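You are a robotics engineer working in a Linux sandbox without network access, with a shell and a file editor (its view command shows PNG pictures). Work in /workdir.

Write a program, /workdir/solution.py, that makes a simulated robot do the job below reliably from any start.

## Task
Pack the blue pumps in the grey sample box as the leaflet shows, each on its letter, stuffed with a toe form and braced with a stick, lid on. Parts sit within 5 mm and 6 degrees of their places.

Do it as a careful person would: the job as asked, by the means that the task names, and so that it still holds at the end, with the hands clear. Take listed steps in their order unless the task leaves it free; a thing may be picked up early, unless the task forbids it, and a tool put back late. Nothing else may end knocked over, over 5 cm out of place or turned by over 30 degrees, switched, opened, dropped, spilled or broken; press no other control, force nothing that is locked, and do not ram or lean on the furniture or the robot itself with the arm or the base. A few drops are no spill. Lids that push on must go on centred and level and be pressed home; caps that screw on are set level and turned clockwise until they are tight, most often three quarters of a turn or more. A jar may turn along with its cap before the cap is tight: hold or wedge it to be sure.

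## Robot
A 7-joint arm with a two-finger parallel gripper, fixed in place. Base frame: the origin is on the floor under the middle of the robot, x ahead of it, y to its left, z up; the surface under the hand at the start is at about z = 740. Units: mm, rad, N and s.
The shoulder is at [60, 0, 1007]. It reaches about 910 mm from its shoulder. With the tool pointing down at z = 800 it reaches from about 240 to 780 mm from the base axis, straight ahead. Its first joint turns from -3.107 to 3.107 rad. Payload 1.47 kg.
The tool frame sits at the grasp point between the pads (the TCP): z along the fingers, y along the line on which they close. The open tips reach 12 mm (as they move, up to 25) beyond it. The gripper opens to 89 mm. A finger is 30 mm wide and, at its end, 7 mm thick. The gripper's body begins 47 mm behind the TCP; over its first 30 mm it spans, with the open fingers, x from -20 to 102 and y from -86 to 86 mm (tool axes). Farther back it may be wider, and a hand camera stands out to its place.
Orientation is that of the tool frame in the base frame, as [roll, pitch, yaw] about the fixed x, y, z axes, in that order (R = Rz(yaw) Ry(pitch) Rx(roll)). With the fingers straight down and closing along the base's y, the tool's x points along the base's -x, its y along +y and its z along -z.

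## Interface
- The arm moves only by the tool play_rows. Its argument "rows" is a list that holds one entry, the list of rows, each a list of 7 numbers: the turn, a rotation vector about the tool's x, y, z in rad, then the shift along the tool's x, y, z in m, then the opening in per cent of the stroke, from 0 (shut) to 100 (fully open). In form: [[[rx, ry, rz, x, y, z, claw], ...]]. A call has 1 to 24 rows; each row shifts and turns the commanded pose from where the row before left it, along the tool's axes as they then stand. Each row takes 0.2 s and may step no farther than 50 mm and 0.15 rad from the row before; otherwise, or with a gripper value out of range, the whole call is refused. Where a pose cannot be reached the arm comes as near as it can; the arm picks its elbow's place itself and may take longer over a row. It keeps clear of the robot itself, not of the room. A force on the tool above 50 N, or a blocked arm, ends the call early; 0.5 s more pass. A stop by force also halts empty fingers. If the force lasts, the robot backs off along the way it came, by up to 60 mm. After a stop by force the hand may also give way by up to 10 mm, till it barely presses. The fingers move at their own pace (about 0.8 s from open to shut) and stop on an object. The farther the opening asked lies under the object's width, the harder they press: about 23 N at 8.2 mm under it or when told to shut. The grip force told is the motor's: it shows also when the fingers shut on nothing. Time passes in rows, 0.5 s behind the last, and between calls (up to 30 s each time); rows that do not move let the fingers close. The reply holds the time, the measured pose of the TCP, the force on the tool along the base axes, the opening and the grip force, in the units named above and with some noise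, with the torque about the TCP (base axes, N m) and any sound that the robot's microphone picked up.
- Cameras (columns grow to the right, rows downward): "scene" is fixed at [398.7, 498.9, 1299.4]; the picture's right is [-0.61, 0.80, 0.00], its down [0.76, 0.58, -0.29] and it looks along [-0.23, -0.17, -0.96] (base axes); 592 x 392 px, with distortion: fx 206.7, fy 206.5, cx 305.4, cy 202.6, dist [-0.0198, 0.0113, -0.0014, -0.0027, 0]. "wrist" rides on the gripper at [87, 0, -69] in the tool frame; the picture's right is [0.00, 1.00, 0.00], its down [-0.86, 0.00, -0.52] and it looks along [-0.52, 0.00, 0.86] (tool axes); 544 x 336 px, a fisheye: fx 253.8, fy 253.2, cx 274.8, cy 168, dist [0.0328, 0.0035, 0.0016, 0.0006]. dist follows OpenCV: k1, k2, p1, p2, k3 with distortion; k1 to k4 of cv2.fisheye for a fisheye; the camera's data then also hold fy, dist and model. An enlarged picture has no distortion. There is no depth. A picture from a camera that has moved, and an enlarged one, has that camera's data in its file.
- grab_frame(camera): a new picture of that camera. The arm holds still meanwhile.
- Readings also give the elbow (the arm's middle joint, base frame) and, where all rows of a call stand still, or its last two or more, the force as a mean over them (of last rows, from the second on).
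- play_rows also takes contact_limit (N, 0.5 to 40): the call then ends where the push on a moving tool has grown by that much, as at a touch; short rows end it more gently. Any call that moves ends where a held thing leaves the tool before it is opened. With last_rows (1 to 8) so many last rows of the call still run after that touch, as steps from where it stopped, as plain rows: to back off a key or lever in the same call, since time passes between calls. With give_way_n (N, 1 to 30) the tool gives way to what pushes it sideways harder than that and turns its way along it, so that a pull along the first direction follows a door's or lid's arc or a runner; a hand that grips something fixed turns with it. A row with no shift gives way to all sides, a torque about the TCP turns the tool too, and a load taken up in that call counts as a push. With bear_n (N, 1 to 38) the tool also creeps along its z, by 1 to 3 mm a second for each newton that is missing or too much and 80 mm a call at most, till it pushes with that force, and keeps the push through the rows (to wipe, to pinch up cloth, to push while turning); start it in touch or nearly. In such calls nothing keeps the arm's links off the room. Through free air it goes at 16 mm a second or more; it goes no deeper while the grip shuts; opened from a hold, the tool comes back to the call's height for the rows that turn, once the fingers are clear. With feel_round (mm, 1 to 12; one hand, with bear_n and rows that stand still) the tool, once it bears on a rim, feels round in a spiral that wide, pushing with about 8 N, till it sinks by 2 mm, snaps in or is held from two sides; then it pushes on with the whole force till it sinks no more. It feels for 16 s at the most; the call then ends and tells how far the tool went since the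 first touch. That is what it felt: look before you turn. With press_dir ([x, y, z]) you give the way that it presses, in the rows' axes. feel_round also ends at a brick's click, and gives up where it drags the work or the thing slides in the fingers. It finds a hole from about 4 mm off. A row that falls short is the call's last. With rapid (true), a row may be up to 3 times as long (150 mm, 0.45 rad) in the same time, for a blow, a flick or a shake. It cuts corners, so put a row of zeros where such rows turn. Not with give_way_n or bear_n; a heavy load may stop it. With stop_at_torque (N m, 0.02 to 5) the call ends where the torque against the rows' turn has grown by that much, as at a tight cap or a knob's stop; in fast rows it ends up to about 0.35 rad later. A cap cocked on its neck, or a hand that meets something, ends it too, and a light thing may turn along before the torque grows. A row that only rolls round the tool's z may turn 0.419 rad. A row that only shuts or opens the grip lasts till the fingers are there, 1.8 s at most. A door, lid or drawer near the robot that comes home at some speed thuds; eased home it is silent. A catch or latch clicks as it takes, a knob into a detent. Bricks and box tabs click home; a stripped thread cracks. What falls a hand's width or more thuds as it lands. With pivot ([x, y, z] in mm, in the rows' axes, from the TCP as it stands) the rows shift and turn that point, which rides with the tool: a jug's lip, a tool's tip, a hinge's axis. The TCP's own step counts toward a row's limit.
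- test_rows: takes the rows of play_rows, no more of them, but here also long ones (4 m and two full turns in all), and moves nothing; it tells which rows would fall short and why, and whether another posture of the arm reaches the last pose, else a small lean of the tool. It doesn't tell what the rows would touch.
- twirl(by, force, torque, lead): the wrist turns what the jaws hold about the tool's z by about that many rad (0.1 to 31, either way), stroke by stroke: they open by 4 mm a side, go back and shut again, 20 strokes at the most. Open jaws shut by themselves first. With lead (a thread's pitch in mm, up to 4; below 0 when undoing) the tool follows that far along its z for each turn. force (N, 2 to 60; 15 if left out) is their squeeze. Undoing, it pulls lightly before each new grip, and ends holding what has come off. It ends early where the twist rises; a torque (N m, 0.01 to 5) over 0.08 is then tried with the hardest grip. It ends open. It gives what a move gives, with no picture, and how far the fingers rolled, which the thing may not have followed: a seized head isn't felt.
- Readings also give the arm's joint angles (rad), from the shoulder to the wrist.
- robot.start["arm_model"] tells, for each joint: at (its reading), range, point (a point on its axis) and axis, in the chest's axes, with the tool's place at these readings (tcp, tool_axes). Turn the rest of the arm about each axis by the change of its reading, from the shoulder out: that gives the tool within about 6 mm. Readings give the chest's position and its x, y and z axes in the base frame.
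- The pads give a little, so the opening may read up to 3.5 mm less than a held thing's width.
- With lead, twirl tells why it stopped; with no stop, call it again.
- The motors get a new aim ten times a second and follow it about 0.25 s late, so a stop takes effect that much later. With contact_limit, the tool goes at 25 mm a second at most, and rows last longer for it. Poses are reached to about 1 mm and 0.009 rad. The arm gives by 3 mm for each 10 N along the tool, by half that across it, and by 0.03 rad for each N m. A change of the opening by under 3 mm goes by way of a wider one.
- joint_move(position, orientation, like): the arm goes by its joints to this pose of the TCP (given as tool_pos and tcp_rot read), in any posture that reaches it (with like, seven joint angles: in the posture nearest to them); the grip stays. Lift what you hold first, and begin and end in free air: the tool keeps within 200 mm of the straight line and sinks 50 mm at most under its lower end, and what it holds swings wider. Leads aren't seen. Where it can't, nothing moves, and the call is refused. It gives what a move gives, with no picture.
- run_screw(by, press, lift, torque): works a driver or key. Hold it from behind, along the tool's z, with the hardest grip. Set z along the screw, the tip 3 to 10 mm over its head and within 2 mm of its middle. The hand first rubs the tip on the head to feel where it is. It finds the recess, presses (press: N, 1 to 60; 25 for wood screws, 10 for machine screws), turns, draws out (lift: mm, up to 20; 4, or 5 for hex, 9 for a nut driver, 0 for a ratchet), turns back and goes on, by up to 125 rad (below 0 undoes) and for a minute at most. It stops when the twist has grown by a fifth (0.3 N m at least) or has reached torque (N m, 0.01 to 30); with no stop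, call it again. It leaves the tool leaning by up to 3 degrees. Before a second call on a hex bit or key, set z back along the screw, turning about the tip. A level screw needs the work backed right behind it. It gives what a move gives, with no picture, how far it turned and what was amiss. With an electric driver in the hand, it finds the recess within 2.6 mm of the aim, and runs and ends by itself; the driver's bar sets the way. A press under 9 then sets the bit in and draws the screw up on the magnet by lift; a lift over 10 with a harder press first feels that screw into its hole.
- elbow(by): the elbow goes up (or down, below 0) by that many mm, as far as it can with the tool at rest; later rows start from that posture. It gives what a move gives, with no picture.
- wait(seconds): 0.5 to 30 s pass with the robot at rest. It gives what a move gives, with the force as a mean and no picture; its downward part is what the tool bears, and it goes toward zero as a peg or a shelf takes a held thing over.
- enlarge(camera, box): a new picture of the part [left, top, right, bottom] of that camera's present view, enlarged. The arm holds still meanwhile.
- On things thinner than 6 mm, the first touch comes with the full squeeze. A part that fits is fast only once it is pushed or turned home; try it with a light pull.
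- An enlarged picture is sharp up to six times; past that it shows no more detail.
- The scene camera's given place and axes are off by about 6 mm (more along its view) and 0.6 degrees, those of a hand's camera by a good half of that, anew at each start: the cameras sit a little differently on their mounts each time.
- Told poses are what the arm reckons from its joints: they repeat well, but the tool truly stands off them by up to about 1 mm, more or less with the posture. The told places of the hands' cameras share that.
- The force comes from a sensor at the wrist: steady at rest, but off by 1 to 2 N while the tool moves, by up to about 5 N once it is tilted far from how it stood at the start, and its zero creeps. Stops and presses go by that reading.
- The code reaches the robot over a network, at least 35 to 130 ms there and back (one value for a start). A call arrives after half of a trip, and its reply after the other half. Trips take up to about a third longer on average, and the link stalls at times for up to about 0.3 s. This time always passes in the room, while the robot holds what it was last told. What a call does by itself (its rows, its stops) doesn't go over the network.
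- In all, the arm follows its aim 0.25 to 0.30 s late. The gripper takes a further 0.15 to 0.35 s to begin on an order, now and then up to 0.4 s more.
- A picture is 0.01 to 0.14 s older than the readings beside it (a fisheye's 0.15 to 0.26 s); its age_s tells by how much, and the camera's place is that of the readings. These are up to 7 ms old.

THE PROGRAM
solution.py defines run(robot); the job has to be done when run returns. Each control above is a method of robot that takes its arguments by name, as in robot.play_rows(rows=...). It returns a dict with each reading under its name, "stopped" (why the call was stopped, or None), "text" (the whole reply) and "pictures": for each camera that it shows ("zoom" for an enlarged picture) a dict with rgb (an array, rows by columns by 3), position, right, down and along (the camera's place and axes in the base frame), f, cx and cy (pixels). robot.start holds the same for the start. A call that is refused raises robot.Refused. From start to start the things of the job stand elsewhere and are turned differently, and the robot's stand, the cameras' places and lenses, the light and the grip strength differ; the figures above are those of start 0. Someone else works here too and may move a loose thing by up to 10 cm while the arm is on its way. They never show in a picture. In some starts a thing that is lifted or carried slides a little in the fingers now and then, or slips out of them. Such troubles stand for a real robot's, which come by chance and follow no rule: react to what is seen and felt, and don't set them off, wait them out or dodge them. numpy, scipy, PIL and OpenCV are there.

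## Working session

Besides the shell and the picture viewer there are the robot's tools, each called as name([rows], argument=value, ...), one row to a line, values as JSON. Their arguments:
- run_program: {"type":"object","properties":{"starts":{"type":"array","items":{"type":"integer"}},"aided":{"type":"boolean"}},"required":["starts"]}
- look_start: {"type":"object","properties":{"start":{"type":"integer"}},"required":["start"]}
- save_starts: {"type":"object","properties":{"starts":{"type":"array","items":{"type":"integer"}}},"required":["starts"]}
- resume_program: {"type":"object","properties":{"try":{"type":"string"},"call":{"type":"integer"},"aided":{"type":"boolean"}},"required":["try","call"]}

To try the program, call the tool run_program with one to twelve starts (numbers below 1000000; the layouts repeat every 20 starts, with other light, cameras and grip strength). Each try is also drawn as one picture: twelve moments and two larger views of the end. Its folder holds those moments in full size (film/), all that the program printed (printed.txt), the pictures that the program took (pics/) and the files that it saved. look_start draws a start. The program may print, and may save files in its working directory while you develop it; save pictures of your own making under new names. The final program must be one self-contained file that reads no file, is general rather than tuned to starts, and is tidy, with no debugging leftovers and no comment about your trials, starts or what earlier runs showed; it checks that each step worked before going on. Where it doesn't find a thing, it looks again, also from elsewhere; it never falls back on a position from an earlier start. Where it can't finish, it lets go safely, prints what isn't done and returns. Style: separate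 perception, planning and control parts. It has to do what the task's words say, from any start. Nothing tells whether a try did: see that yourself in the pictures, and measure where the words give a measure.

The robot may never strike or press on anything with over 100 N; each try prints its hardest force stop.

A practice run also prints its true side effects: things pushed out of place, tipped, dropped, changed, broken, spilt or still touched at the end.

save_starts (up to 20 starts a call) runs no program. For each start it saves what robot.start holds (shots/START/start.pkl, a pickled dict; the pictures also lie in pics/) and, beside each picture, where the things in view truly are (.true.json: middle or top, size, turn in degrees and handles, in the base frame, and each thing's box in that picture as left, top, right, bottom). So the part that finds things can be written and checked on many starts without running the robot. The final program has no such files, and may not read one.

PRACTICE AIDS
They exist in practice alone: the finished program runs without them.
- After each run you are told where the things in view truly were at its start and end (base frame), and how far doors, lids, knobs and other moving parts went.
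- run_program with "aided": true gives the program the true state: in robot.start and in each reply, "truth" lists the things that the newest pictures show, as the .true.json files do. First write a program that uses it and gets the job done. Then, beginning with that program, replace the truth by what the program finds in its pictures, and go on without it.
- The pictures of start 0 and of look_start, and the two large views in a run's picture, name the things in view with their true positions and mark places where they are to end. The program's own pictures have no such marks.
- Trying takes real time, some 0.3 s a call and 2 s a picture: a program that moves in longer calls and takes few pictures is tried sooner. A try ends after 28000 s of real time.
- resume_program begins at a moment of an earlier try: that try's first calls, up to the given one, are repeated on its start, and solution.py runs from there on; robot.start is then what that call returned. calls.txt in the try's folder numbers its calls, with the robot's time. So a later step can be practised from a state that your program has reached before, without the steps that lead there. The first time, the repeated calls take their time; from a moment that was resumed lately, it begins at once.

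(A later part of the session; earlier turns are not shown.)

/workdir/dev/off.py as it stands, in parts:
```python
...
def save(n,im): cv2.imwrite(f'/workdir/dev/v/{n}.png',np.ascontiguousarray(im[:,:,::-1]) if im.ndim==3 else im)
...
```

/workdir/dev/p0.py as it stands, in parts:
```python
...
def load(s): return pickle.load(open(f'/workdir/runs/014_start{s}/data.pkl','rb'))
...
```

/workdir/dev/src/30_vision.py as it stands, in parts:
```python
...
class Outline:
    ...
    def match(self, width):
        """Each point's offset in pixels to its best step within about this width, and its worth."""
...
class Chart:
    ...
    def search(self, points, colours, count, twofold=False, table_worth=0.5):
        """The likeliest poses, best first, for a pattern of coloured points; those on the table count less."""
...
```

View /workdir/runs/036_start90/film.png

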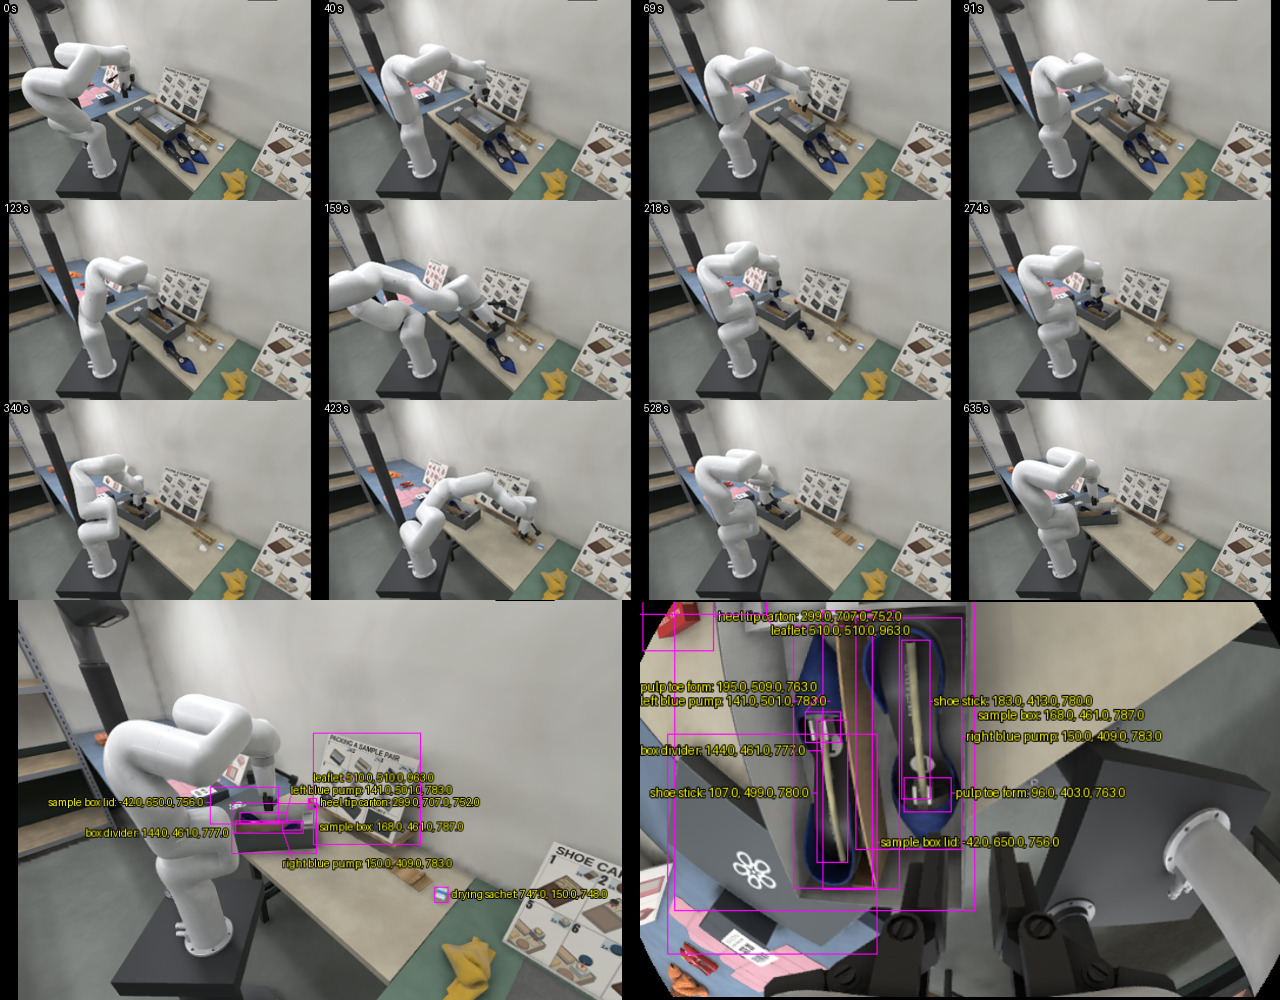

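```bash
cd /workdir; cat dev/res.py; cat dev/b.sh; cat > solution.py <<'E'
import numpy as np
from PIL import Image
def run(robot):
    print(robot.start['tool_pos'],robot.start['tcp_rot'],robot.start['gripper_width'])
    r=robot.grab_frame(camera='wrist')
    s=robot.grab_frame(camera='scene')
    for t in r['truth']+s['truth']:
        if 'right' in t['name'] or t['name']=='sample box': print(t)
    Image.fromarray(r['pictures']['wrist']['rgb']).save('w.png')
E
python3 - <<'E'
import pickle,numpy as np
np.set_printoptions(precision=1,suppress=True)
D=pickle.load(open('/workdir/runs/036_start90/data.pkl','rb'))
for i in (13,16,17,18,19,20,21):
    d=D[i]; print(i,d['n'],d['tool'][:3,3],[ (t['name'],t['centre'],t.get('tilt')) for t in d['truth'] if 'right' in t['name']])
E
```

```text
# resume support: RES=(run name, call)
def _survey(s):
    import glob
    D=pickle.load(open(glob.glob(f'/workdir/runs/{RES[0]}*/data.pkl')[0],'rb')); e=[e for e in D if e['n']<=RES[1]][-1]; k=s.kit; LG.D[:]=D[:7]; LG.n=RES[1]
    for p,T,h in zip(k.parts,e['poses'],e['hosts']): p.pose=T; p.host=None if h is None else k.parts[h]
    if e['load'] is not None: k.take(k.parts[e['load']],e['hold'])
    s.eye.mount=e['mount']; s.eye.tone=e['tone']; s.arm.claw=0. if k.load else 100*s.arm.opening/88.9
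    if len(RES)>2: RES[2](s)
Packer.survey=_survey
_co=Packer.put_in; SEEN=set()
def _pi(s,t):
    if t.hold is None: t.hold=inverse(t.grips[0][1])
    first=t.part not in SEEN; SEEN.add(t.part)
    if not(first and t.part.host and t.part is not s.kit.lid): _co(s,t)
Packer.put_in=_pi
_run2=run
def run(robot):
    robot.start=dict(robot.wait(seconds=.5)); robot.start['arm_model']=pickle.load(open('/workdir/shots/19/start.pkl','rb'))['arm_model']; _run2(robot)
#!/bin/bash
cd /workdir; cat dev/src/*.py "$@" > solution.py; python3 -c "import solution" && wc -l solution.py
13 54 [313.1 435.4 922. ] [('right blue pump', [481.0, 52.0, 781.0], 0)]
16 65 [409.7  77.4 877.3] [('right blue pump', [481.0, 52.0, 781.0], 0)]
17 67 [409.8  76.  841.1] [('right blue pump', [481.0, 52.0, 781.0], 0)]
18 76 [ 439.    44.4 1015.9] [('right blue pump', [489.0, 63.0, 781.0], 0)]
19 80 [421.6  96.3 877.5] [('right blue pump', [489.0, 63.0, 781.0], 0)]
20 82 [420.5  96.9 841.1] [('right blue pump', [489.0, 63.0, 781.0], 0)]
21 91 [378.1 308.2 921.2] [('right blue pump', [384.0, 312.0, 781.0], 0)]
```

resume_program(try="036_start90", call=86, aided=true)

```text
start 90: the program ran to its end; ended at 177 s after 2 calls; force stops 0; side effects: bp right is still touched; picture: runs/037_start90/film.png
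truly, at the start (base frame, mm): sample box middle [361.0, 354.0, 787.0], turned -46.0 degrees; sample box lid middle [152.0, 554.0, 756.0], turned 49.0 degrees; box divider middle [268.0, 236.0, 775.0], turned -44.0 degrees; left blue pump middle [553.0, 109.0, 781.0], turned -135.0 degrees; pulp toe form middle [561.0, 221.0, 755.0], turned -127.0 degrees; shoe stick middle [640.0, 240.0, 759.0], turned -140.0 degrees; right blue pump middle [481.0, 52.0, 781.0], turned -134.0 degrees; pulp toe form middle [632.0, 145.0, 755.0], turned -135.0 degrees; shoe stick middle [673.0, 267.0, 759.0], turned -140.0 degrees; drying sachet middle [747.0, 150.0, 748.0], turned -30.0 degrees; heel tip carton middle [299.0, 707.0, 752.0], turned -166.0 degrees; leaflet middle [510.0, 510.0, 963.0], turned -45.0 degrees
truly, at the end (base frame, mm): sample box middle [362.0, 354.0, 787.0], turned -46.0 degrees; sample box lid middle [152.0, 554.0, 756.0], turned 49.0 degrees; box divider middle [346.0, 372.0, 777.0], turned 134.0 degrees; left blue pump middle [376.0, 399.0, 783.0], turned -136.0 degrees; pulp toe form middle [561.0, 221.0, 755.0], turned -127.0 degrees; shoe stick middle [640.0, 240.0, 759.0], turned -140.0 degrees; right blue pump middle [486.0, 63.0, 874.0], turned -140.0 degrees; pulp toe form middle [632.0, 145.0, 755.0], turned -135.0 degrees; shoe stick middle [673.0, 267.0, 759.0], turned -140.0 degrees; drying sachet middle [747.0, 150.0, 748.0], turned -30.0 degrees; stick rest middle [656.0, 253.0, 750.0], turned -50.0 degrees; flannel middle [742.0, -97.0, 757.0], its own corners [[656.0, -161.0, 742.0], [757.0, -135.0, 742.0], [834.0, -45.0, 741.0], [714.0, -35.0, 741.0]], 23% lying open; leaflet middle [510.0, 510.0, 963.0], turned -45.0 degrees
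[420.6, 96.1, 921.3] [3.141, 0.0, -0.787] 4.8
{'name': 'sample box', 'centre': [362.0, 354.0, 787.0], 'size': [316.0, 184.0, 94.0], 'yaw': -46.0, 'tilt': 0, 'foot_top_z': [740.0, 834.0]}
{'name': 'right blue pump', 'centre': [486.0, 63.0, 874.0], 'size': [72.0, 244.0, 81.0], 'yaw': -140.0, 'tilt': 1, 'foot_top_z': [831.0, 917.0]}
{'name': 'sample box', 'centre': [362.0, 354.0, 787.0], 'size': [316.0, 184.0, 94.0], 'yaw': -46.0, 'tilt': 0, 'foot_top_z': [740.0, 834.0]}
{'name': 'right blue pump', 'centre': [486.0, 63.0, 874.0], 'size': [72.0, 244.0, 81.0], 'yaw': -140.0, 'tilt': 1, 'foot_top_z': [831.0, 917.0]}
```

```bash
cd /workdir; grep -h "SLIDE" runs/0[23]*/log.txt | awk '{$1="";print}' | grep -v "toe form \[ *[0-9.-]* *[0-9.-]* *[0-9.-]*\] at \[.* 2[0-9]\.\]" | sed 's/  */ /g' | python3 -c "
import sys,re,collections,numpy as np
C=collections.defaultdict(list)
for l in sys.stdin:
    m=re.match(r' ?SLIDE (.*?) \[(.*?)\] at \[(.*?)\] tilt (\S+)',l)
    if m: C[m[1]].append((np.array(m[2].split(),float),np.array(m[3].split(),float),m[4]))
for k,v in C.items():
    print(k,len(v))
    big=[x for x in v if 7<np.linalg.norm(x[0])<60]
    for x in big[:14]: print('   ',x[0],x[1],x[2])
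"; ls runs | wc -l; grep -l SLIDE runs/*/log.txt | wc -l; grep -h "refit" runs/0[23]*/log.txt | python3 -c "
import sys,re,numpy as np
for l in sys.stdin:
    m=re.search(r'refit (.*?) (OK|FAIL).*dh \[(.*?)\] \[(.*?)\]',l)
    d=np.array(m[3].split(),float); a=np.array(m[4].split(),float)
    if np.linalg.norm(d)>8 or np.linalg.norm(a)>7 or m[2]=='FAIL': print(l.strip()[:150])
" | head -40
```

```text
right pump 13
    [-15.2   9.6  48.4] [  51. -292.   41.] 0
    [-10.3   0.2  42.7] [  78. -304.   41.] 0
    [ 1.3  2.2 -9.2] [179.  28. 162.] 7
    [ -0.3  -0.2 -11. ] [176.  27. 172.] 15
    [10.5  4.3 22. ] [ 132. -218.   41.] 0
    [ 0.5 27.   4.7] [ 212. -137.  130.] 5
    [-14.   14.4  12. ] [193. -52.  41.] 0
sachet 22
    [-0.9 -0.  57.7] [ 251. -403.    8.] 0
lid 50
    [ -1.2 -10.2   0.4] [220. -14. 152.] 13
    [-0.5  9.4  0. ] [225. -12. 135.] 8
    [ 2.8 -7.4  4.4] [230. -10. 112.] 11
    [ -0.8 -10.8  -0.1] [230.  17. 281.] 14
    [ 2.3 -8.2  4.4] [236.  18. 112.] 12
    [ 1.  -7.9  0.7] [230.  43. 104.] 9
    [  0.7 -10.9   0.7] [211.  14. 104.] 9
    [ 0.  -8.8  1.3] [223.  -2. 103.] 8
    [  0.3 -32.   -0.8] [120. 351.  41.] 9
    [-18.8  18.5   2.8] [192. -10. 150.] 14
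    [  0.8 -30.   -0.8] [145. 324.  38.] 8
    [1.8 8.2 0.6] [205.  -3. 152.] 13
    [ 0.5 10.2  0. ] [210.  -5. 134.] 8
    [ 2.8 -7.5  2. ] [215.   1. 111.] 12
divider 10
    [ 1.1  3.5 53.2] [ 59. -31.  35.] 0
toe form 14
left pump 11
    [-1.7  0.4 46.2] [ 175. -308.   41.] 0
    [2.8 6.5 3.2] [ 224. -217.   79.] 20
stick 7
    [ 0.8  0.1 -7.6] [262.  95.  71.] 153
    [-0.1 -0.2  8.4] [ 276. -216.    3.] 171
carton 3
93
38
[146|70]   #18 refit right pump OK m0.67 n172 c0.50 (-2.7,-2.7,0.5,-0.8|t5/4) dh [-4.2  3.3  6. ] [-3.  -3.5 -1.1]
[124|59]   #12 refit divider FAIL m0.29 n208 c0.21 (5.8,-0.7,-32.0,-0.9|t0/26) dh [0. 0. 0.] [-0.  0. -0.]
[76|36]   #8 refit divider OK m0.63 n149 c0.52 (4.4,-0.4,-6.3,0.4|t3/0) dh [4.5 0.6 6.9] [-0.6  3.3 -0.1]
[237|122]   #29 refit toe form FAIL m0.31 n97 c0.14 (-2.3,2.5,0.6,1.9|t10/10) dh [0. 0. 0.] [-0.  0.  0.]
[113|58]   #13 refit left pump OK m0.65 n170 c0.56 (-4.9,-2.2,-0.7,-0.3|t6/6) dh [-6.6  2.5  9.8] [-2.  -5.4 -1. ]
[820|377]   #83 refit lid OK m0.65 n112 c0.84 (3.2,4.9,1.1,1.1|t10/11) dh [4.6 0.2 7. ] [0.1 1.6 0.2]
[367|177]   #41 refit stick FAIL m0.30 n52 c0.25 (28.0,1.8,-4.6,3.9|t14/158) dh [0. 0. 0.] [0. 0. 0.]
[370|180]   #42 refit stick FAIL m0.30 n55 c0.24 (27.8,2.0,-4.6,3.9|t14/158) dh [0. 0. 0.] [0. 0. 0.]
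[378|185]   #44 refit stick FAIL m0.29 n49 c0.23 (25.9,3.6,-12.4,4.9|t14/153) dh [0. 0. 0.] [-0.  0.  0.]
[384|189]   #45 refit stick FAIL m0.27 n51 c0.23 (26.4,3.3,-12.1,5.1|t14/154) dh [0. 0. 0.] [-0.  0.  0.]
[766|346]   #77 refit lid OK m0.61 n120 c0.57 (-3.5,0.5,-9.6,0.7|t13/10) dh [ 0.  -9.2  2.8] [ 3.   0.  -0.2]
```

```bash
cd /workdir; for p in "t0/26" "t14/158" "tilt 20" "172.\] tilt 15" "\[-6.6  2.5  9.8\]" "\-32.   -0.8" "\-18.8  18.5"; do f=$(grep -l -- "$p" runs/*/log.txt | head -1); echo "== $p $f $(grep -c DROPS $(dirname $f)/solution.py)"; grep -B5 -A3 -m1 -- "$p" $f | cut -c1-150; done
```

```text
== t0/26 runs/023_start45/log.txt 0
[117|54]   STOP row 17: the force on the tool changed by as muc F [0.6 0.  1.4] w 2.4
[117|54] PRINT Once more: stopped in row 17: the force on the tool changed by as much as was asked; the commanded pose now lies on the row's line, as 
[121|55] DELIVER divider
[123|57]   elbow 45.0 45.0
[124|59]   #12 locat box OK m0.67 n251 c0.83 (-0.9,-0.0,0.0,0.1|t0/0) 
[124|59]   #12 refit divider FAIL m0.29 n208 c0.21 (5.8,-0.7,-32.0,-0.9|t0/26) dh [0. 0. 0.] [-0.  0. -0.]
[124|59] PRINT Once more: the divider is not seen in the hand.
[124|59] DELIVER divider
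[126|60]   elbow 45.0 45.0
== t14/158 runs/031_start78/log.txt 0
[361|171] DELIVER stick
[364|174]   #40 locat box OK m0.46 n92 c0.45 (-2.7,-0.1,0.0,0.5|t0/0) 
[364|174] PRINT Once more: the box is not where it was.
[364|174] DELIVER stick
[367|177]   #41 locat box OK m0.43 n90 c0.44 (-2.4,-0.3,0.0,0.4|t0/0) 
[367|177]   #41 refit stick FAIL m0.30 n52 c0.25 (28.0,1.8,-4.6,3.9|t14/158) dh [0. 0. 0.] [0. 0. 0.]
[367|177] PRINT Once more: the stick is not seen in the hand.
[367|177] DELIVER stick
[370|180]   #42 locat box OK m0.46 n80 c0.48 (-2.3,-0.2,0.0,0.3|t0/0) 
== tilt 20 runs/032_start79/log.txt 2
[120|55] FETCH left pump
[125|59]   #14 locat left pump OK m0.70 n205 c0.65 (1.0,-0.3,-0.5,0.3|t0/0) 
[129|61]   #15 still left pump OK m0.71 n193 c0.62 (1.0,-0.3,-0.5,0.3|t0/0) fit(0.5,-0.4,-0.5,0.4|t0/0)
[133|63]   shut 5.9
[139|65] DELIVER left pump
[141|66]   SLIDE left pump [ 6.4  8.7 70.2] at [ 226. -212.   83.] tilt 20
[143|67]   SLIDE left pump [ 2.1 -4.   1. ] at [ 230. -214.   82.] tilt 20
[143|68] PRINT DROPPED left pump from 112 (array([ 230., -214.,   82.]), 20)
[143|68] PRINT Once more: induced slip.
== 172.\] tilt 15 runs/032_start79/log.txt 2
[338|177]   #47 locat box FAIL m0.07 n162 c0.24 (234.0,5.4,0.0,-2.5|t0/0) 
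[341|178]   MOVED left blue pump [-19. -42. -60.] tilt 23
[342|180]   #48 locat box FAIL m0.18 n284 c0.42 (233.0,5.4,0.0,-2.5|t0/0) 
[342|180] PRINT Once more: the box is not to be seen.
[342|180] DELIVER right pump
[345|181]   SLIDE right pump [ -0.3  -0.2 -11. ] at [176.  27. 172.] tilt 15
[346|183]   #49 locat box FAIL m0.19 n177 c0.39 (233.0,5.4,0.0,-2.5|t0/0) 
[351|186]   #50 locat box FAIL m0.10 n231 c0.40 (233.0,5.4,0.0,-2.5|t0/0) 
[351|186] PRINT Once more: the box is not to be seen.
== \[-6.6  2.5  9.8\] runs/027_start64/log.txt 0
[101|52]   shut 6.0
[107|54]   SLIDE left pump [-0.6 -0.5  4.1] at [ 172. -317.  148.] tilt 4
[107|54] DELIVER left pump
[111|55]   SLIDE left pump [-0.5 -0.1  3.5] at [261.  60. 143.] tilt 6
[113|58]   #13 locat box OK m0.64 n129 c0.72 (-1.1,0.2,0.0,0.3|t0/0) 
[113|58]   #13 refit left pump OK m0.65 n170 c0.56 (-4.9,-2.2,-0.7,-0.3|t6/6) dh [-6.6  2.5  9.8] [-2.  -5.4 -1. ]
[113|58]   #13 track box OK m0.65 n134 c0.73 (-1.5,0.0,0.0,0.4|t0/0) 
[119|60]   #14 refit left pump OK m0.62 n165 c0.58 (-0.1,-0.7,-0.1,-0.5|t1/1) dh [ 0.2 -0.1 -0.5] [-0.4  0.  -0.1]
[119|60]   #14 track box OK m0.65 n89 c0.69 (-1.0,0.2,0.0,0.4|t0/0) 
== \-32.   -0.8 runs/032_start75/log.txt 2
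[801|437]   #107 locat lid OK m0.69 n173 c0.93 (-0.6,0.3,0.0,-0.3|t0/0) 
[804|441]   #108 locat lid OK m0.69 n173 c0.93 (-0.5,0.4,0.0,-0.4|t0/0) 
[816|449]   #109 locat lid OK m0.68 n202 c0.86 (-0.8,-0.4,0.0,-0.4|t0/0) 
[825|452]   #110 still lid OK m0.62 n91 c0.32 (-0.8,-0.4,0.0,-0.4|t0/0) fit(2.1,-2.5,0.0,-1.3|t0/0)
[830|454]   shut 32.0
[833|456]   SLIDE lid [  0.3 -32.   -0.8] at [120. 351.  41.] tilt 9
[835|457]   SLIDE lid [0.1 3.  0. ] at [120. 351.  44.] tilt 10
[835|458] PRINT DROPPED lid from 58 (array([120., 351.,  44.]), 10)
[835|458] PRINT Once more: induced slip.
== \-18.8  18.5 runs/032_start75/log.txt 2
[833|456]   SLIDE lid [  0.3 -32.   -0.8] at [120. 351.  41.] tilt 9
[835|457]   SLIDE lid [0.1 3.  0. ] at [120. 351.  44.] tilt 10
[835|458] PRINT DROPPED lid from 58 (array([120., 351.,  44.]), 10)
[835|458] PRINT Once more: induced slip.
[840|459] DELIVER lid
[851|462]   SLIDE lid [-18.8  18.5   2.8] at [192. -10. 150.] tilt 14
[851|463]   #111 refit lid OK m0.54 n152 c0.59 (-4.2,16.9,13.5,6.0|t9/14) dh [-0.2 -0.5  0.4] [-0.4 -0.  -0.8]
[851|463]   #111 still box OK m0.54 n162 c0.43 (0.4,0.2,0.0,-0.3|t0/0) fit(1.6,0.4,0.0,-1.1|t0/0)
[853|464]   SLIDE lid [-0.2  6.7  0.3] at [192. -10. 147.] tilt 13
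```

```bash
cd /workdir; grep "locat" runs/0{2[6-9],3}*/log.txt | python3 -c "
import sys,re,numpy as np,collections
T=collections.defaultdict(list)
for l in sys.stdin:
    m=re.search(r'runs/(.*?)/.*locat (.*?) (OK|FAIL) m(\S+) n(\S+) c(\S+) \((.*?)\|',l)
    if not m: continue
    e=np.array(m[7].split(','),float)
    if m[3]=='OK':
        if np.hypot(*e[:2])>12: print('FALSE',m[1],m[2],m[4],m[5],m[6],e)
        else: T[m[2]].append(float(m[4]))
for k,v in T.items(): print(k,len(v),np.percentile(v,[0,2,10,50]).round(2))
"; grep -n "merit" dev/src/30_vision.py; sed -n '/^class Guess/,/^def seat_camera/p' dev/src/30_vision.py | head -230
```

```text
FALSE 027_start67 divider 0.52 237 0.71 [35.3 -1.   0.  -0.5]
FALSE 030_start71 divider 0.42 208 0.63 [25.   0.1  0.  -0.1]
FALSE 031_start78 stick 0.65 26 0.98 [28.3 -1.2 -0.5 -0.5]
FALSE 031_start78 stick 0.54 34 0.97 [27.4 -0.7 -0.5 -0.3]
FALSE 031_start78 stick 0.60 32 0.98 [28.4 -0.8  0.5 -0.3]
FALSE 031_start78 stick 0.63 43 0.90 [29.1 -0.2  0.5 -0.3]
FALSE 031_start78 box 0.47 73 0.47 [-14.1  -0.6   0.    0.4]
FALSE 032_start75 divider 0.33 205 0.51 [ 42.4 -35.1  20.    0.1]
FALSE 032_start75 left pump 0.33 47 0.73 [111.3 -46.1   2.5 142.3]
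FALSE 032_start75 left pump 0.57 35 0.64 [ 32.1  37.7   2.5 -38.5]
FALSE 032_start75 left pump 0.41 46 0.57 [130.1  -0.4   2.5 151.3]
FALSE 032_start75 left pump 0.37 31 0.54 [ 177.4 -112.1    2.5  134. ]
FALSE 032_start78 right pump 0.34 107 0.58 [-562.6   74.8  742.5   63.8]
FALSE 032_start78 carton 0.71 48 0.82 [  99.9 -109.3    0.   -27.8]
FALSE 032_start78 carton 0.76 82 0.91 [ 100.4 -109.3    0.   -27.8]
FALSE 032_start78 carton 0.72 43 0.78 [ 60.6 -65.6   0.  -29.3]
FALSE 032_start78 carton 0.83 79 0.89 [ 60.7 -65.2   0.  -29.3]
FALSE 032_start78 right pump 0.47 31 0.87 [-527.    56.8  742.5   89.4]
FALSE 032_start78 sachet 0.36 48 0.65 [33.4 77.9  0.  24.5]
FALSE 032_start78 sachet 0.42 81 0.67 [32.3 78.4  0.  26.4]
FALSE 032_start78 sachet 0.36 52 0.65 [32.9 66.2  0.  23.2]
FALSE 032_start78 sachet 0.35 76 0.59 [32.2 65.5  0.  24.3]
FALSE 032_start78 lid 0.73 178 0.92 [-35.8  -0.6   0.   -1.1]
FALSE 032_start78 lid 0.70 180 0.94 [-35.9  -0.8   0.   -1.1]
FALSE 032_start78 lid 0.81 200 0.87 [-34.6  -0.8   0.   -1.1]
FALSE 032_start78 box 0.48 347 0.53 [61.4 -8.   0.   1.1]
FALSE 032_start79 lid 0.34 219 0.76 [-63.5  65.1   0.   89.4]
FALSE 036_start90 lid 0.33 162 0.46 [-286.  -258.2    0.    80.9]
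FALSE 036_start90 lid 0.40 65 0.52 [305.6 400.1   0.  -54.4]
FALSE 036_start90 lid 0.37 109 0.69 [340.2 388.    0.  -54. ]
FALSE 036_start90 lid 0.34 164 0.69 [371.9 349.2   0.  -53.1]
divider 55 [0.45 0.48 0.55 0.68]
box 372 [0.34 0.39 0.46 0.58]
left pump 41 [0.32 0.33 0.67 0.7 ]
right pump 52 [0.48 0.65 0.66 0.7 ]
toe form 134 [0.34 0.55 0.6  0.66]
stick 75 [0.59 0.6  0.76 0.8 ]
lid 172 [0.51 0.54 0.62 0.71]
carton 112 [0.63 0.65 0.71 0.79]
sachet 45 [0.32 0.33 0.61 0.71]
248:    def merit(self):
class Guess:
    """A shape at a supposed pose, which a fit may move about `pivot` by roughly `spread`.

    The pose of a shape that rides with the tool is given in the tool's frame.
    """

    def __init__(self, shape, pose, spread, pivot=None, rides=False):
        self.shape, self.start, self.spread, self.rides = shape, pose, np.array(spread, float), rides
        self.pivot = shift(*pose[:3, 3]) if pivot is None else pivot
        self.step = np.zeros(6)
        self.seen = self.support = self.colour = 0.0

    def moved_by(self, step):
        return self.pivot @ motion(step * self.spread) @ inverse(self.pivot) @ self.start

    @property
    def pose(self):
        return self.moved_by(self.step)

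    @property
    def merit(self):
        """The share of the outline that lies on edges, less if little shows or its colours are wrong."""
        return self.support * self.seen / (self.seen + 8) * min(1, self.colour / 0.25)

    def placed(self, view, nudge=0.0):
        pose = self.moved_by(self.step + nudge)
        return view.tool @ pose if self.rides else pose

    def slopes(self, outline):
        """Pixels that each point of an outline slides for a unit step."""
        return np.stack([outline.slide(self.placed(outline.view, 0.01 * k)) for k in np.eye(6)], 1) / 0.01


def outlines(views, guesses, others, reach):
    """(guess's number, outline) for each guess in each view that shows some of it."""
    found = []
    for view in views:
        placed = [(guess.shape, guess.placed(view)) for guess in guesses]
        for k, guess in enumerate(guesses):
            around = placed[:k] + placed[k + 1:] + list(others) + view.hand
            if guess.shape is FINGERTIPS:
                around = []
            outline = Outline(view, *placed[k], around, reach)
            if len(outline.points) > 5:
                found.append((k, outline))
    return found


def best_step(seen, slopes, tries=1500):
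    """The step, within about two units, that lays the outlines' points on their strongest edges."""
    random = np.random.default_rng(0)
    leaders = np.zeros((1, 6))
    for scatter, slack in ((1.0, 2.0), (0.35, 1.2), (0.12, 0.7)):
        steps = leaders[np.arange(tries) % len(leaders)] + scatter * random.normal(size=(tries, 6))
        steps[:len(leaders)] = leaders
        gain = np.zeros(tries)
        for outline, slope in zip(seen, slopes):
            blur = max(slack * np.median(outline.scales), 0.8)
            kernel = np.exp(-0.5 * (np.arange(-12, 13) / blur) ** 2)
            padded = np.pad(outline.strength, ((0, 0), (13, 13)))
            soft = np.max([w * padded[:, k:k + len(outline.offsets) + 2] for k, w in enumerate(kernel)], axis=0)
            slots = np.clip(np.rint(steps @ slope.T) - outline.offsets[0] + 1, 0, soft.shape[1] - 1).astype(int)
            gain += soft[np.arange(len(soft)), slots] @ outline.weights
        gain *= 1 - 0.004 * np.sum(steps ** 2, axis=1)
        leaders = steps[np.argsort(-gain)[:12]]
    return leaders[0]


def settle(views, guesses, others, widths, mount=None):
    """Moves the guesses onto the edges near them; with `mount`, also refits the camera's seat."""
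    for width in widths:
        seen = outlines(views, guesses, others, 2.5 * width)
        if not seen:
            break
        rows, offsets, worths, noises, reaches = [], [], [], [], []
        for k, outline in seen:
            row = np.zeros((len(outline.points), len(guesses) + 1, 6))
            row[:, k] = guesses[k].slopes(outline)
            if mount is not None:
                row[:, -1] = mount_slopes(outline, guesses[k].placed(outline.view))
            offset, worth = outline.match(width)
            rows.append(row.reshape(len(row), -1))
            offsets.append(offset)
            worths.append(worth * outline.weights * min(1, 60 / len(row)))
            noises.append(np.hypot(0.4, 0.4 * outline.scales))
            reaches.append(np.maximum(0.7 * width * outline.scales, 0.9))
        rows, offsets, worths, noises, reaches = map(np.concatenate, (rows, offsets, worths, noises, reaches))
        so_far = np.concatenate([guess.step for guess in guesses]
                                + [np.zeros(6) if mount is None else mount / MOUNT_SPREAD])
        step = np.zeros(len(so_far))
        for _ in range(8):
            weights = worths / (noises * (1 + ((offsets - rows @ step) / reaches) ** 2)) ** 2
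            step = np.linalg.solve(rows.T @ (rows * weights[:, None]) + np.eye(len(step)),
                                   rows.T @ (weights * offsets) - so_far)
        for guess, change in zip(guesses, step.reshape(-1, 6)):
            guess.step = guess.step + change
        if mount is not None:
            mount = mount + step[-6:] * MOUNT_SPREAD
            for view in views:
                view.remount(mount)
    rate(views, guesses, others)
    return mount


def mount_slopes(outline, pose):
    return np.stack([outline.slide(pose, motion(0.01 * k * MOUNT_SPREAD)) for k in np.eye(6)], 1) / 0.01


def rate(views, guesses, others):
    """Notes how much of each guess's outline is in view, and what share of that lies on edges."""
    totals = np.zeros((len(guesses), 3))
    for k, outline in outlines(views, guesses, others, 3):
        total, colouring = outline.weights.sum(), outline.colouring()
        totals[k] += total, outline.hits() @ outline.weights, total * colouring.sum() / max(len(colouring), 1)
    for guess, (total, hit, coloured) in zip(guesses, totals):
        guess.seen, guess.support, guess.colour = total, hit / max(total, 1e-6), coloured / max(total, 1e-6)


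def fit(views, guess, others):
    """Searches round a guess for its shape, and settles it there."""
    reach = 2.2 * max(guess.spread[:3].max(), guess.spread[3:].max() * guess.shape.radius * 0.7)
    seen = [outline for _, outline in outlines(views, [guess], others, reach)]
    if seen:
        guess.step = guess.step + best_step(seen, [guess.slopes(outline) for outline in seen])
        settle(views, [guess], others, (2.5, 1.4, 0.9))
    return guess


def between_ends(views, pose, others):
    """A stick's pose, shifted along it to where the edges of its sides begin and end."""
    shifts, gains = np.arange(-90, 91.0), 0.0
    for _, outline in outlines(views, [Guess(LONG_STICK, pose, np.zeros(6))], others, 3):
        past_end = np.abs(outline.points[:, 0] - shifts[:, None]) - STICK_LENGTH / 2
        gains = gains + (past_end < 0) @ ((outline.hits() - 0.25) / outline.scales)
    gains = gains - 0.001 * np.abs(shifts)
    return pose @ shift(shifts[np.argmax(gains)])


def seat_camera(views):
```

```bash
cd /workdir; grep -n "LID\|lid" runs/036_start94/log.txt | cut -c1-170 | tail -42; cat runs/036_start94/printed.txt | tail -3 | cut -c1-200
```

```text
153:[563|255] FETCH lid
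154:[563|255] DRAG lid
155:[576|259]   #59 locat lid OK m0.68 n167 c0.93 (-1.0,0.6,0.0,0.2|t0/0) 
156:[579|261]   #60 still lid OK m0.77 n132 c0.95 (-1.0,0.6,0.0,0.2|t0/0) fit(-0.5,0.0,0.0,0.4|t0/0)
158:[586|264]   MOVED sample box lid [-21. -13.   0.] tilt 0
159:[594|269]   #61 locat lid OK m0.59 n170 c0.91 (-1.4,0.9,0.0,0.3|t0/0) 
160:[596|272]   #62 locat lid OK m0.58 n170 c0.89 (-1.2,0.9,0.0,0.3|t0/0) 
161:[608|280]   #63 locat lid OK m0.67 n252 c0.82 (-1.3,-0.8,0.0,0.1|t0/0) 
162:[617|283]   #64 still lid FAIL m0.47 n72 c0.16 (-1.3,-0.8,0.0,0.1|t0/0) fit(2.6,-3.6,0.0,-1.0|t0/0)
163:[617|283] PRINT Once more: the lid is not under the hand.
164:[626|285] FETCH lid
165:[629|289]   #65 locat lid OK m0.70 n250 c0.83 (-1.3,-1.5,0.0,0.0|t0/0) 
166:[638|292]   #66 still lid FAIL m0.48 n72 c0.16 (-1.3,-1.5,0.0,0.0|t0/0) fit(3.0,-4.1,0.0,-1.1|t0/0)
167:[638|292] PRINT Once more: the lid is not under the hand.
168:[646|294] FETCH lid
169:[650|298]   #67 locat lid OK m0.71 n203 c0.81 (-1.1,-1.5,0.0,0.0|t0/0) 
170:[659|301]   #68 still lid FAIL m0.47 n73 c0.16 (-1.1,-1.5,0.0,0.0|t0/0) fit(2.9,-3.7,0.0,-0.9|t0/0)
171:[659|301] PRINT Once more: the lid is not under the hand.
172:[668|303] FETCH lid
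173:[671|307]   #69 locat lid OK m0.68 n204 c0.82 (-1.2,-1.6,0.0,-0.0|t0/0) 
174:[680|310]   #70 still lid FAIL m0.49 n72 c0.17 (-1.2,-1.6,0.0,-0.0|t0/0) fit(2.9,-4.0,0.0,-1.0|t0/0)
175:[680|310] PRINT Once more: the lid is not under the hand.
176:[688|312] FETCH lid
177:[692|316]   #71 locat lid OK m0.69 n249 c0.83 (-1.2,-1.8,0.0,-0.0|t0/0) 
178:[701|319]   #72 still lid FAIL m0.49 n73 c0.17 (-1.2,-1.8,0.0,-0.0|t0/0) fit(3.3,-4.5,0.0,-1.2|t0/0)
179:[701|319] PRINT Once more: the lid is not under the hand.
180:[709|321] FETCH lid
181:[713|325]   #73 locat lid OK m0.70 n202 c0.83 (-1.1,-1.7,0.0,-0.1|t0/0) 
182:[722|328]   #74 still lid FAIL m0.46 n72 c0.15 (-1.1,-1.7,0.0,-0.1|t0/0) fit(3.1,-4.6,0.0,-1.3|t0/0)
183:[722|328] PRINT Once more: the lid is not under the hand.
184:[730|330] FETCH lid
185:[734|334]   #75 locat lid OK m0.65 n204 c0.83 (-1.6,-1.6,0.0,-0.0|t0/0) 
186:[743|337]   #76 still lid OK m0.54 n73 c0.18 (-1.6,-1.6,0.0,-0.0|t0/0) fit(1.8,-2.1,0.0,-0.4|t0/0)
188:[756|342] DELIVER lid
189:[766|346]   #77 refit lid OK m0.61 n120 c0.57 (-3.5,0.5,-9.6,0.7|t13/10) dh [ 0.  -9.2  2.8] [ 3.   0.  -0.2]
191:[768|348]   #78 refit lid OK m0.62 n129 c0.62 (-2.2,1.1,-10.5,0.0|t11/8) dh [-0.  -1.2  0.3] [ 0.5  0.  -0. ]
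193:[777|351]   SLIDE lid [  0.2 -18.4   4.6] at [212.  13. 104.] tilt 9
194:[782|353] PRESS_LID lid
195:[788|357]   #79 find_ lid OK m0.92 n211 c0.90 (-1.9,-0.4,-2.0,-0.1|t5/5) 
196:[788|357] NUDGE_LID 
197:[802|362]   MOVED sample box lid [ -5.   5. -15.] tilt 0
198:[811|367]   #80 find_ lid OK m0.91 n205 c0.91 (0.3,-0.2,-1.3,-0.2|t0/0) 
```

```bash
cd /workdir; cat dev/r.py | head -60; cat dev/ed.py; sed -n '/^class Part/,$p' dev/src/25_parts.py; ls runs/037_start90 runs/037_start90/pics
```

```text
"replay helpers for logged runs"
exec(open('/workdir/dev/off.py').read()); exec(open('/workdir/dev/aid.py').read())
def rload(name): return pickle.load(open(glob.glob(f'/workdir/runs/{name}*/data.pkl')[0],'rb'))
def state(e):
    k=Kit()
    for p,T,h in zip(k.parts,e['poses'],e['hosts']): p.pose=T; p.host=None if h is None else k.parts[h]
    if e['load'] is not None: k.take(k.parts[e['load']],e['hold'])
    E=Eye(k); E.mount=e['mount']; E.tone=e['tone']
    return k,E,E.view(e['pic'],e['tool'],e['opening'])
def tr(e,name): return [t for t in e['truth'] if t['name']==name]
def sub(f,a,b,n=1):
    p='/workdir/dev/src/'+f; s=open(p).read(); assert s.count(a)>=1,(f,a[:60]); assert n==0 or s.count(a)==n,(f,a[:60],s.count(a)); open(p,'w').write(s.replace(a,b))
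def between(f,a,b,new):
    p='/workdir/dev/src/'+f; s=open(p).read(); i=s.index(a); j=s.index(b,i) if b else len(s); open(p,'w').write(s[:i]+new+s[j:])
G,M,PA,V,EY,P,C,J='10_geometry.py 20_mesh.py 25_parts.py 30_vision.py 40_eye.py 50_planning.py 60_control.py 70_job.py'.split()
class Part:
    """A thing of the job: what it looks like, the room that it takes, and where it is."""

    def __init__(self, name, pieces, bounds=None, twofold=False, resting=np.eye(4)):
        self.name, self.shape, self.twofold, self.resting = name, Shape(pieces), twofold, resting
        self.solids = Solids.within(np.c_[self.shape.low, self.shape.high] if bounds is None else bounds)
        self.symmetries = [np.eye(4), HALF_TURN] if twofold else [np.eye(4)]
        self.pose = self.host = self.twin = None
        self.legible, self.fallen = np.ones(6), False

    def nearest(self, pose, other):
        """Of the poses in which the part looks as in `pose`, the one most like `other`."""
        return min((pose @ symmetry for symmetry in self.symmetries), key=lambda p: gap(p, other)[1])


class Kit:
    """All the things of the job.

    `load` is the one in the hand, `hold` its pose there, and `firm_hold` that pose as it was
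    gripped or as it last slid to.
    """

    def __init__(self):
        x0, x1, y0, y1, z0, z1 = SHELF
        self.station = Part("table", station_pieces(), [
            (0, TABLE_DEPTH, -TABLE_SIDE, TABLE_SIDE, -40, 0), (TABLE_DEPTH - 3, 600, -900, 900, 0, 900),
            (x0 - 3, x1, y0 - 3, y1 + 3, z0 - 3, z1 + 3),
            (-160, TABLE_DEPTH, TABLE_SIDE + 10, 900, -40, 5), (-160, TABLE_DEPTH, -900, -TABLE_SIDE - 10, -40, 5)])
        self.station.solids += Solids.within([-6, 200, -216, 216, 0, 327]).at(LEAFLET)
        self.box = Part("box", box_pieces(), box_solids())
        self.divider = Part("divider", blocks(DIVIDER_SOLIDS, "kraft", "cut"), DIVIDER_SOLIDS, True)
        mirrored = [(x0, x1, -y1, -y0, z0, z1) for x0, x1, y0, y1, z0, z1 in PUMP_SOLIDS]
        self.pumps = [Part("left pump", pump_pieces(), PUMP_SOLIDS),
                      Part("right pump", moved(pump_pieces(), MIRROR), mirrored)]
        self.forms = [Part("toe form", form_pieces(), FORM_SOLIDS) for _ in range(2)]
        self.rest = Part("stick rest", blocks(REST_SOLIDS, "wood"), REST_SOLIDS, True)
        self.sticks = [Part("stick", stick_pieces(), twofold=True, resting=shift(z=3.5)) for _ in range(2)]
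        self.carton = Part("carton", block(-25.6, 25.6, -14.7, 14.7, 0.2, 23.8, "red"), twofold=True)
        self.sachet = Part("sachet", sachet_pieces(), twofold=True)
        self.lid = Part("lid", block(-LID_LENGTH / 2, LID_LENGTH / 2, -LID_WIDTH / 2, LID_WIDTH / 2,
                                     0, LID_HEIGHT, "charcoal", "slate"), twofold=True)
        # Of the lid in the hand, the camera sees only one end; that tells little but how it sags.
        self.lid.legible = np.array([0.1, 1, 0.15, 1, 0.005, 0.3])
        # A small thing's distance is hard to see, and it only ever slides along the fingers.
        self.carton.legible = self.sachet.legible = np.array([0.03, 1, 1, 1, 0.4, 1])
        for one, other in (self.pumps, self.forms, self.sticks):
            one.twin, other.twin = other, one
        self.parts = [self.station, self.box, self.lid, self.divider, *self.pumps, self.rest,
                      *self.sticks, self.carton, self.sachet, *self.forms]
        self.load = self.hold = self.firm_hold = None

    def take(self, part, hold):
        self.load, self.hold, self.firm_hold, part.host = part, hold, hold, None

    def put(self, host, pose):
        self.move(self.load, pose)
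        self.load.host, self.load = host, None

    def riders(self, part):
        """The parts that were packed into this one."""
        packed = [other for other in self.parts if other.host is part]
        return packed + [inner for other in packed for inner in self.riders(other)]

    def known(self, *but):
        """The parts whose place is known, but for some and what is packed into those."""
        left_out = [*but, *(rider for part in but if part for rider in self.riders(part))]
        return [part for part in self.parts if part.pose is not None and part not in left_out]

    def move(self, part, pose):
        for rider in self.riders(part):
            rider.pose = pose @ inverse(part.pose) @ rider.pose
        part.pose = pose


FULL_OPENING = 88.9


def finger_reach(opening):
    """How far the finger tips reach past the tool's origin."""
    return np.sqrt(55.0 ** 2 - (opening / 2 - 9) ** 2) - 30.0


def hand_bounds(opening):
    """Blocks that hold the fingers, the gripper and last its camera, in the tool's frame."""
    tip, inner = finger_reach(opening), opening / 2
    finger = [(-15.5, 15.5, inner, inner + 7, tip - 39, tip)]
    for half, thickness, low, high in ((7.5, 14, 11, 41), (12, 19, 41, 46), (14, 26, 46, 52),
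                                       (16, 33, 52, 59), (19, 44, 59, 64), (19, 52, 64, tip + 77)):
        finger.append((-half, half, inner, min(inner + thickness, 86), tip - high, tip - low))
    mirrored = [(x0, x1, -y1, -y0, z0, z1) for x0, x1, y0, y1, z0, z1 in finger]
    return finger + mirrored + [(-20, 40, -52, 52, -77, -47), (-40, 40, -60, 60, -150, -77),
                                (-48, 48, -48, 48, -300, -150), (40, 104, -22, 22, -110, -52)]


def fingertip_pieces():
    """The ends of the fully open fingers, which serve to find how the camera sits."""
    x, z = np.array([(-15.5, -26.8), (-15.5, 10.5), (-13.7, 12.2), (13.7, 12.2), (15.5, 10.5), (15.5, -26.8)]).T
    finger = tube([np.c_[x, np.full(6, y), z] for y in (44.9, 51.6)], "hand")
    finger += block(-7.4, 7.4, 51.6, 58.6, -34, 1.3, "hand")
    return finger + moved(finger, MIRROR)


runs/037_start90:
calls.txt
film
film.png
pics
printed.txt
solution.py
w.png

runs/037_start90/pics:
109_wrist.json
109_wrist.png
110_scene.json
110_scene.png
```

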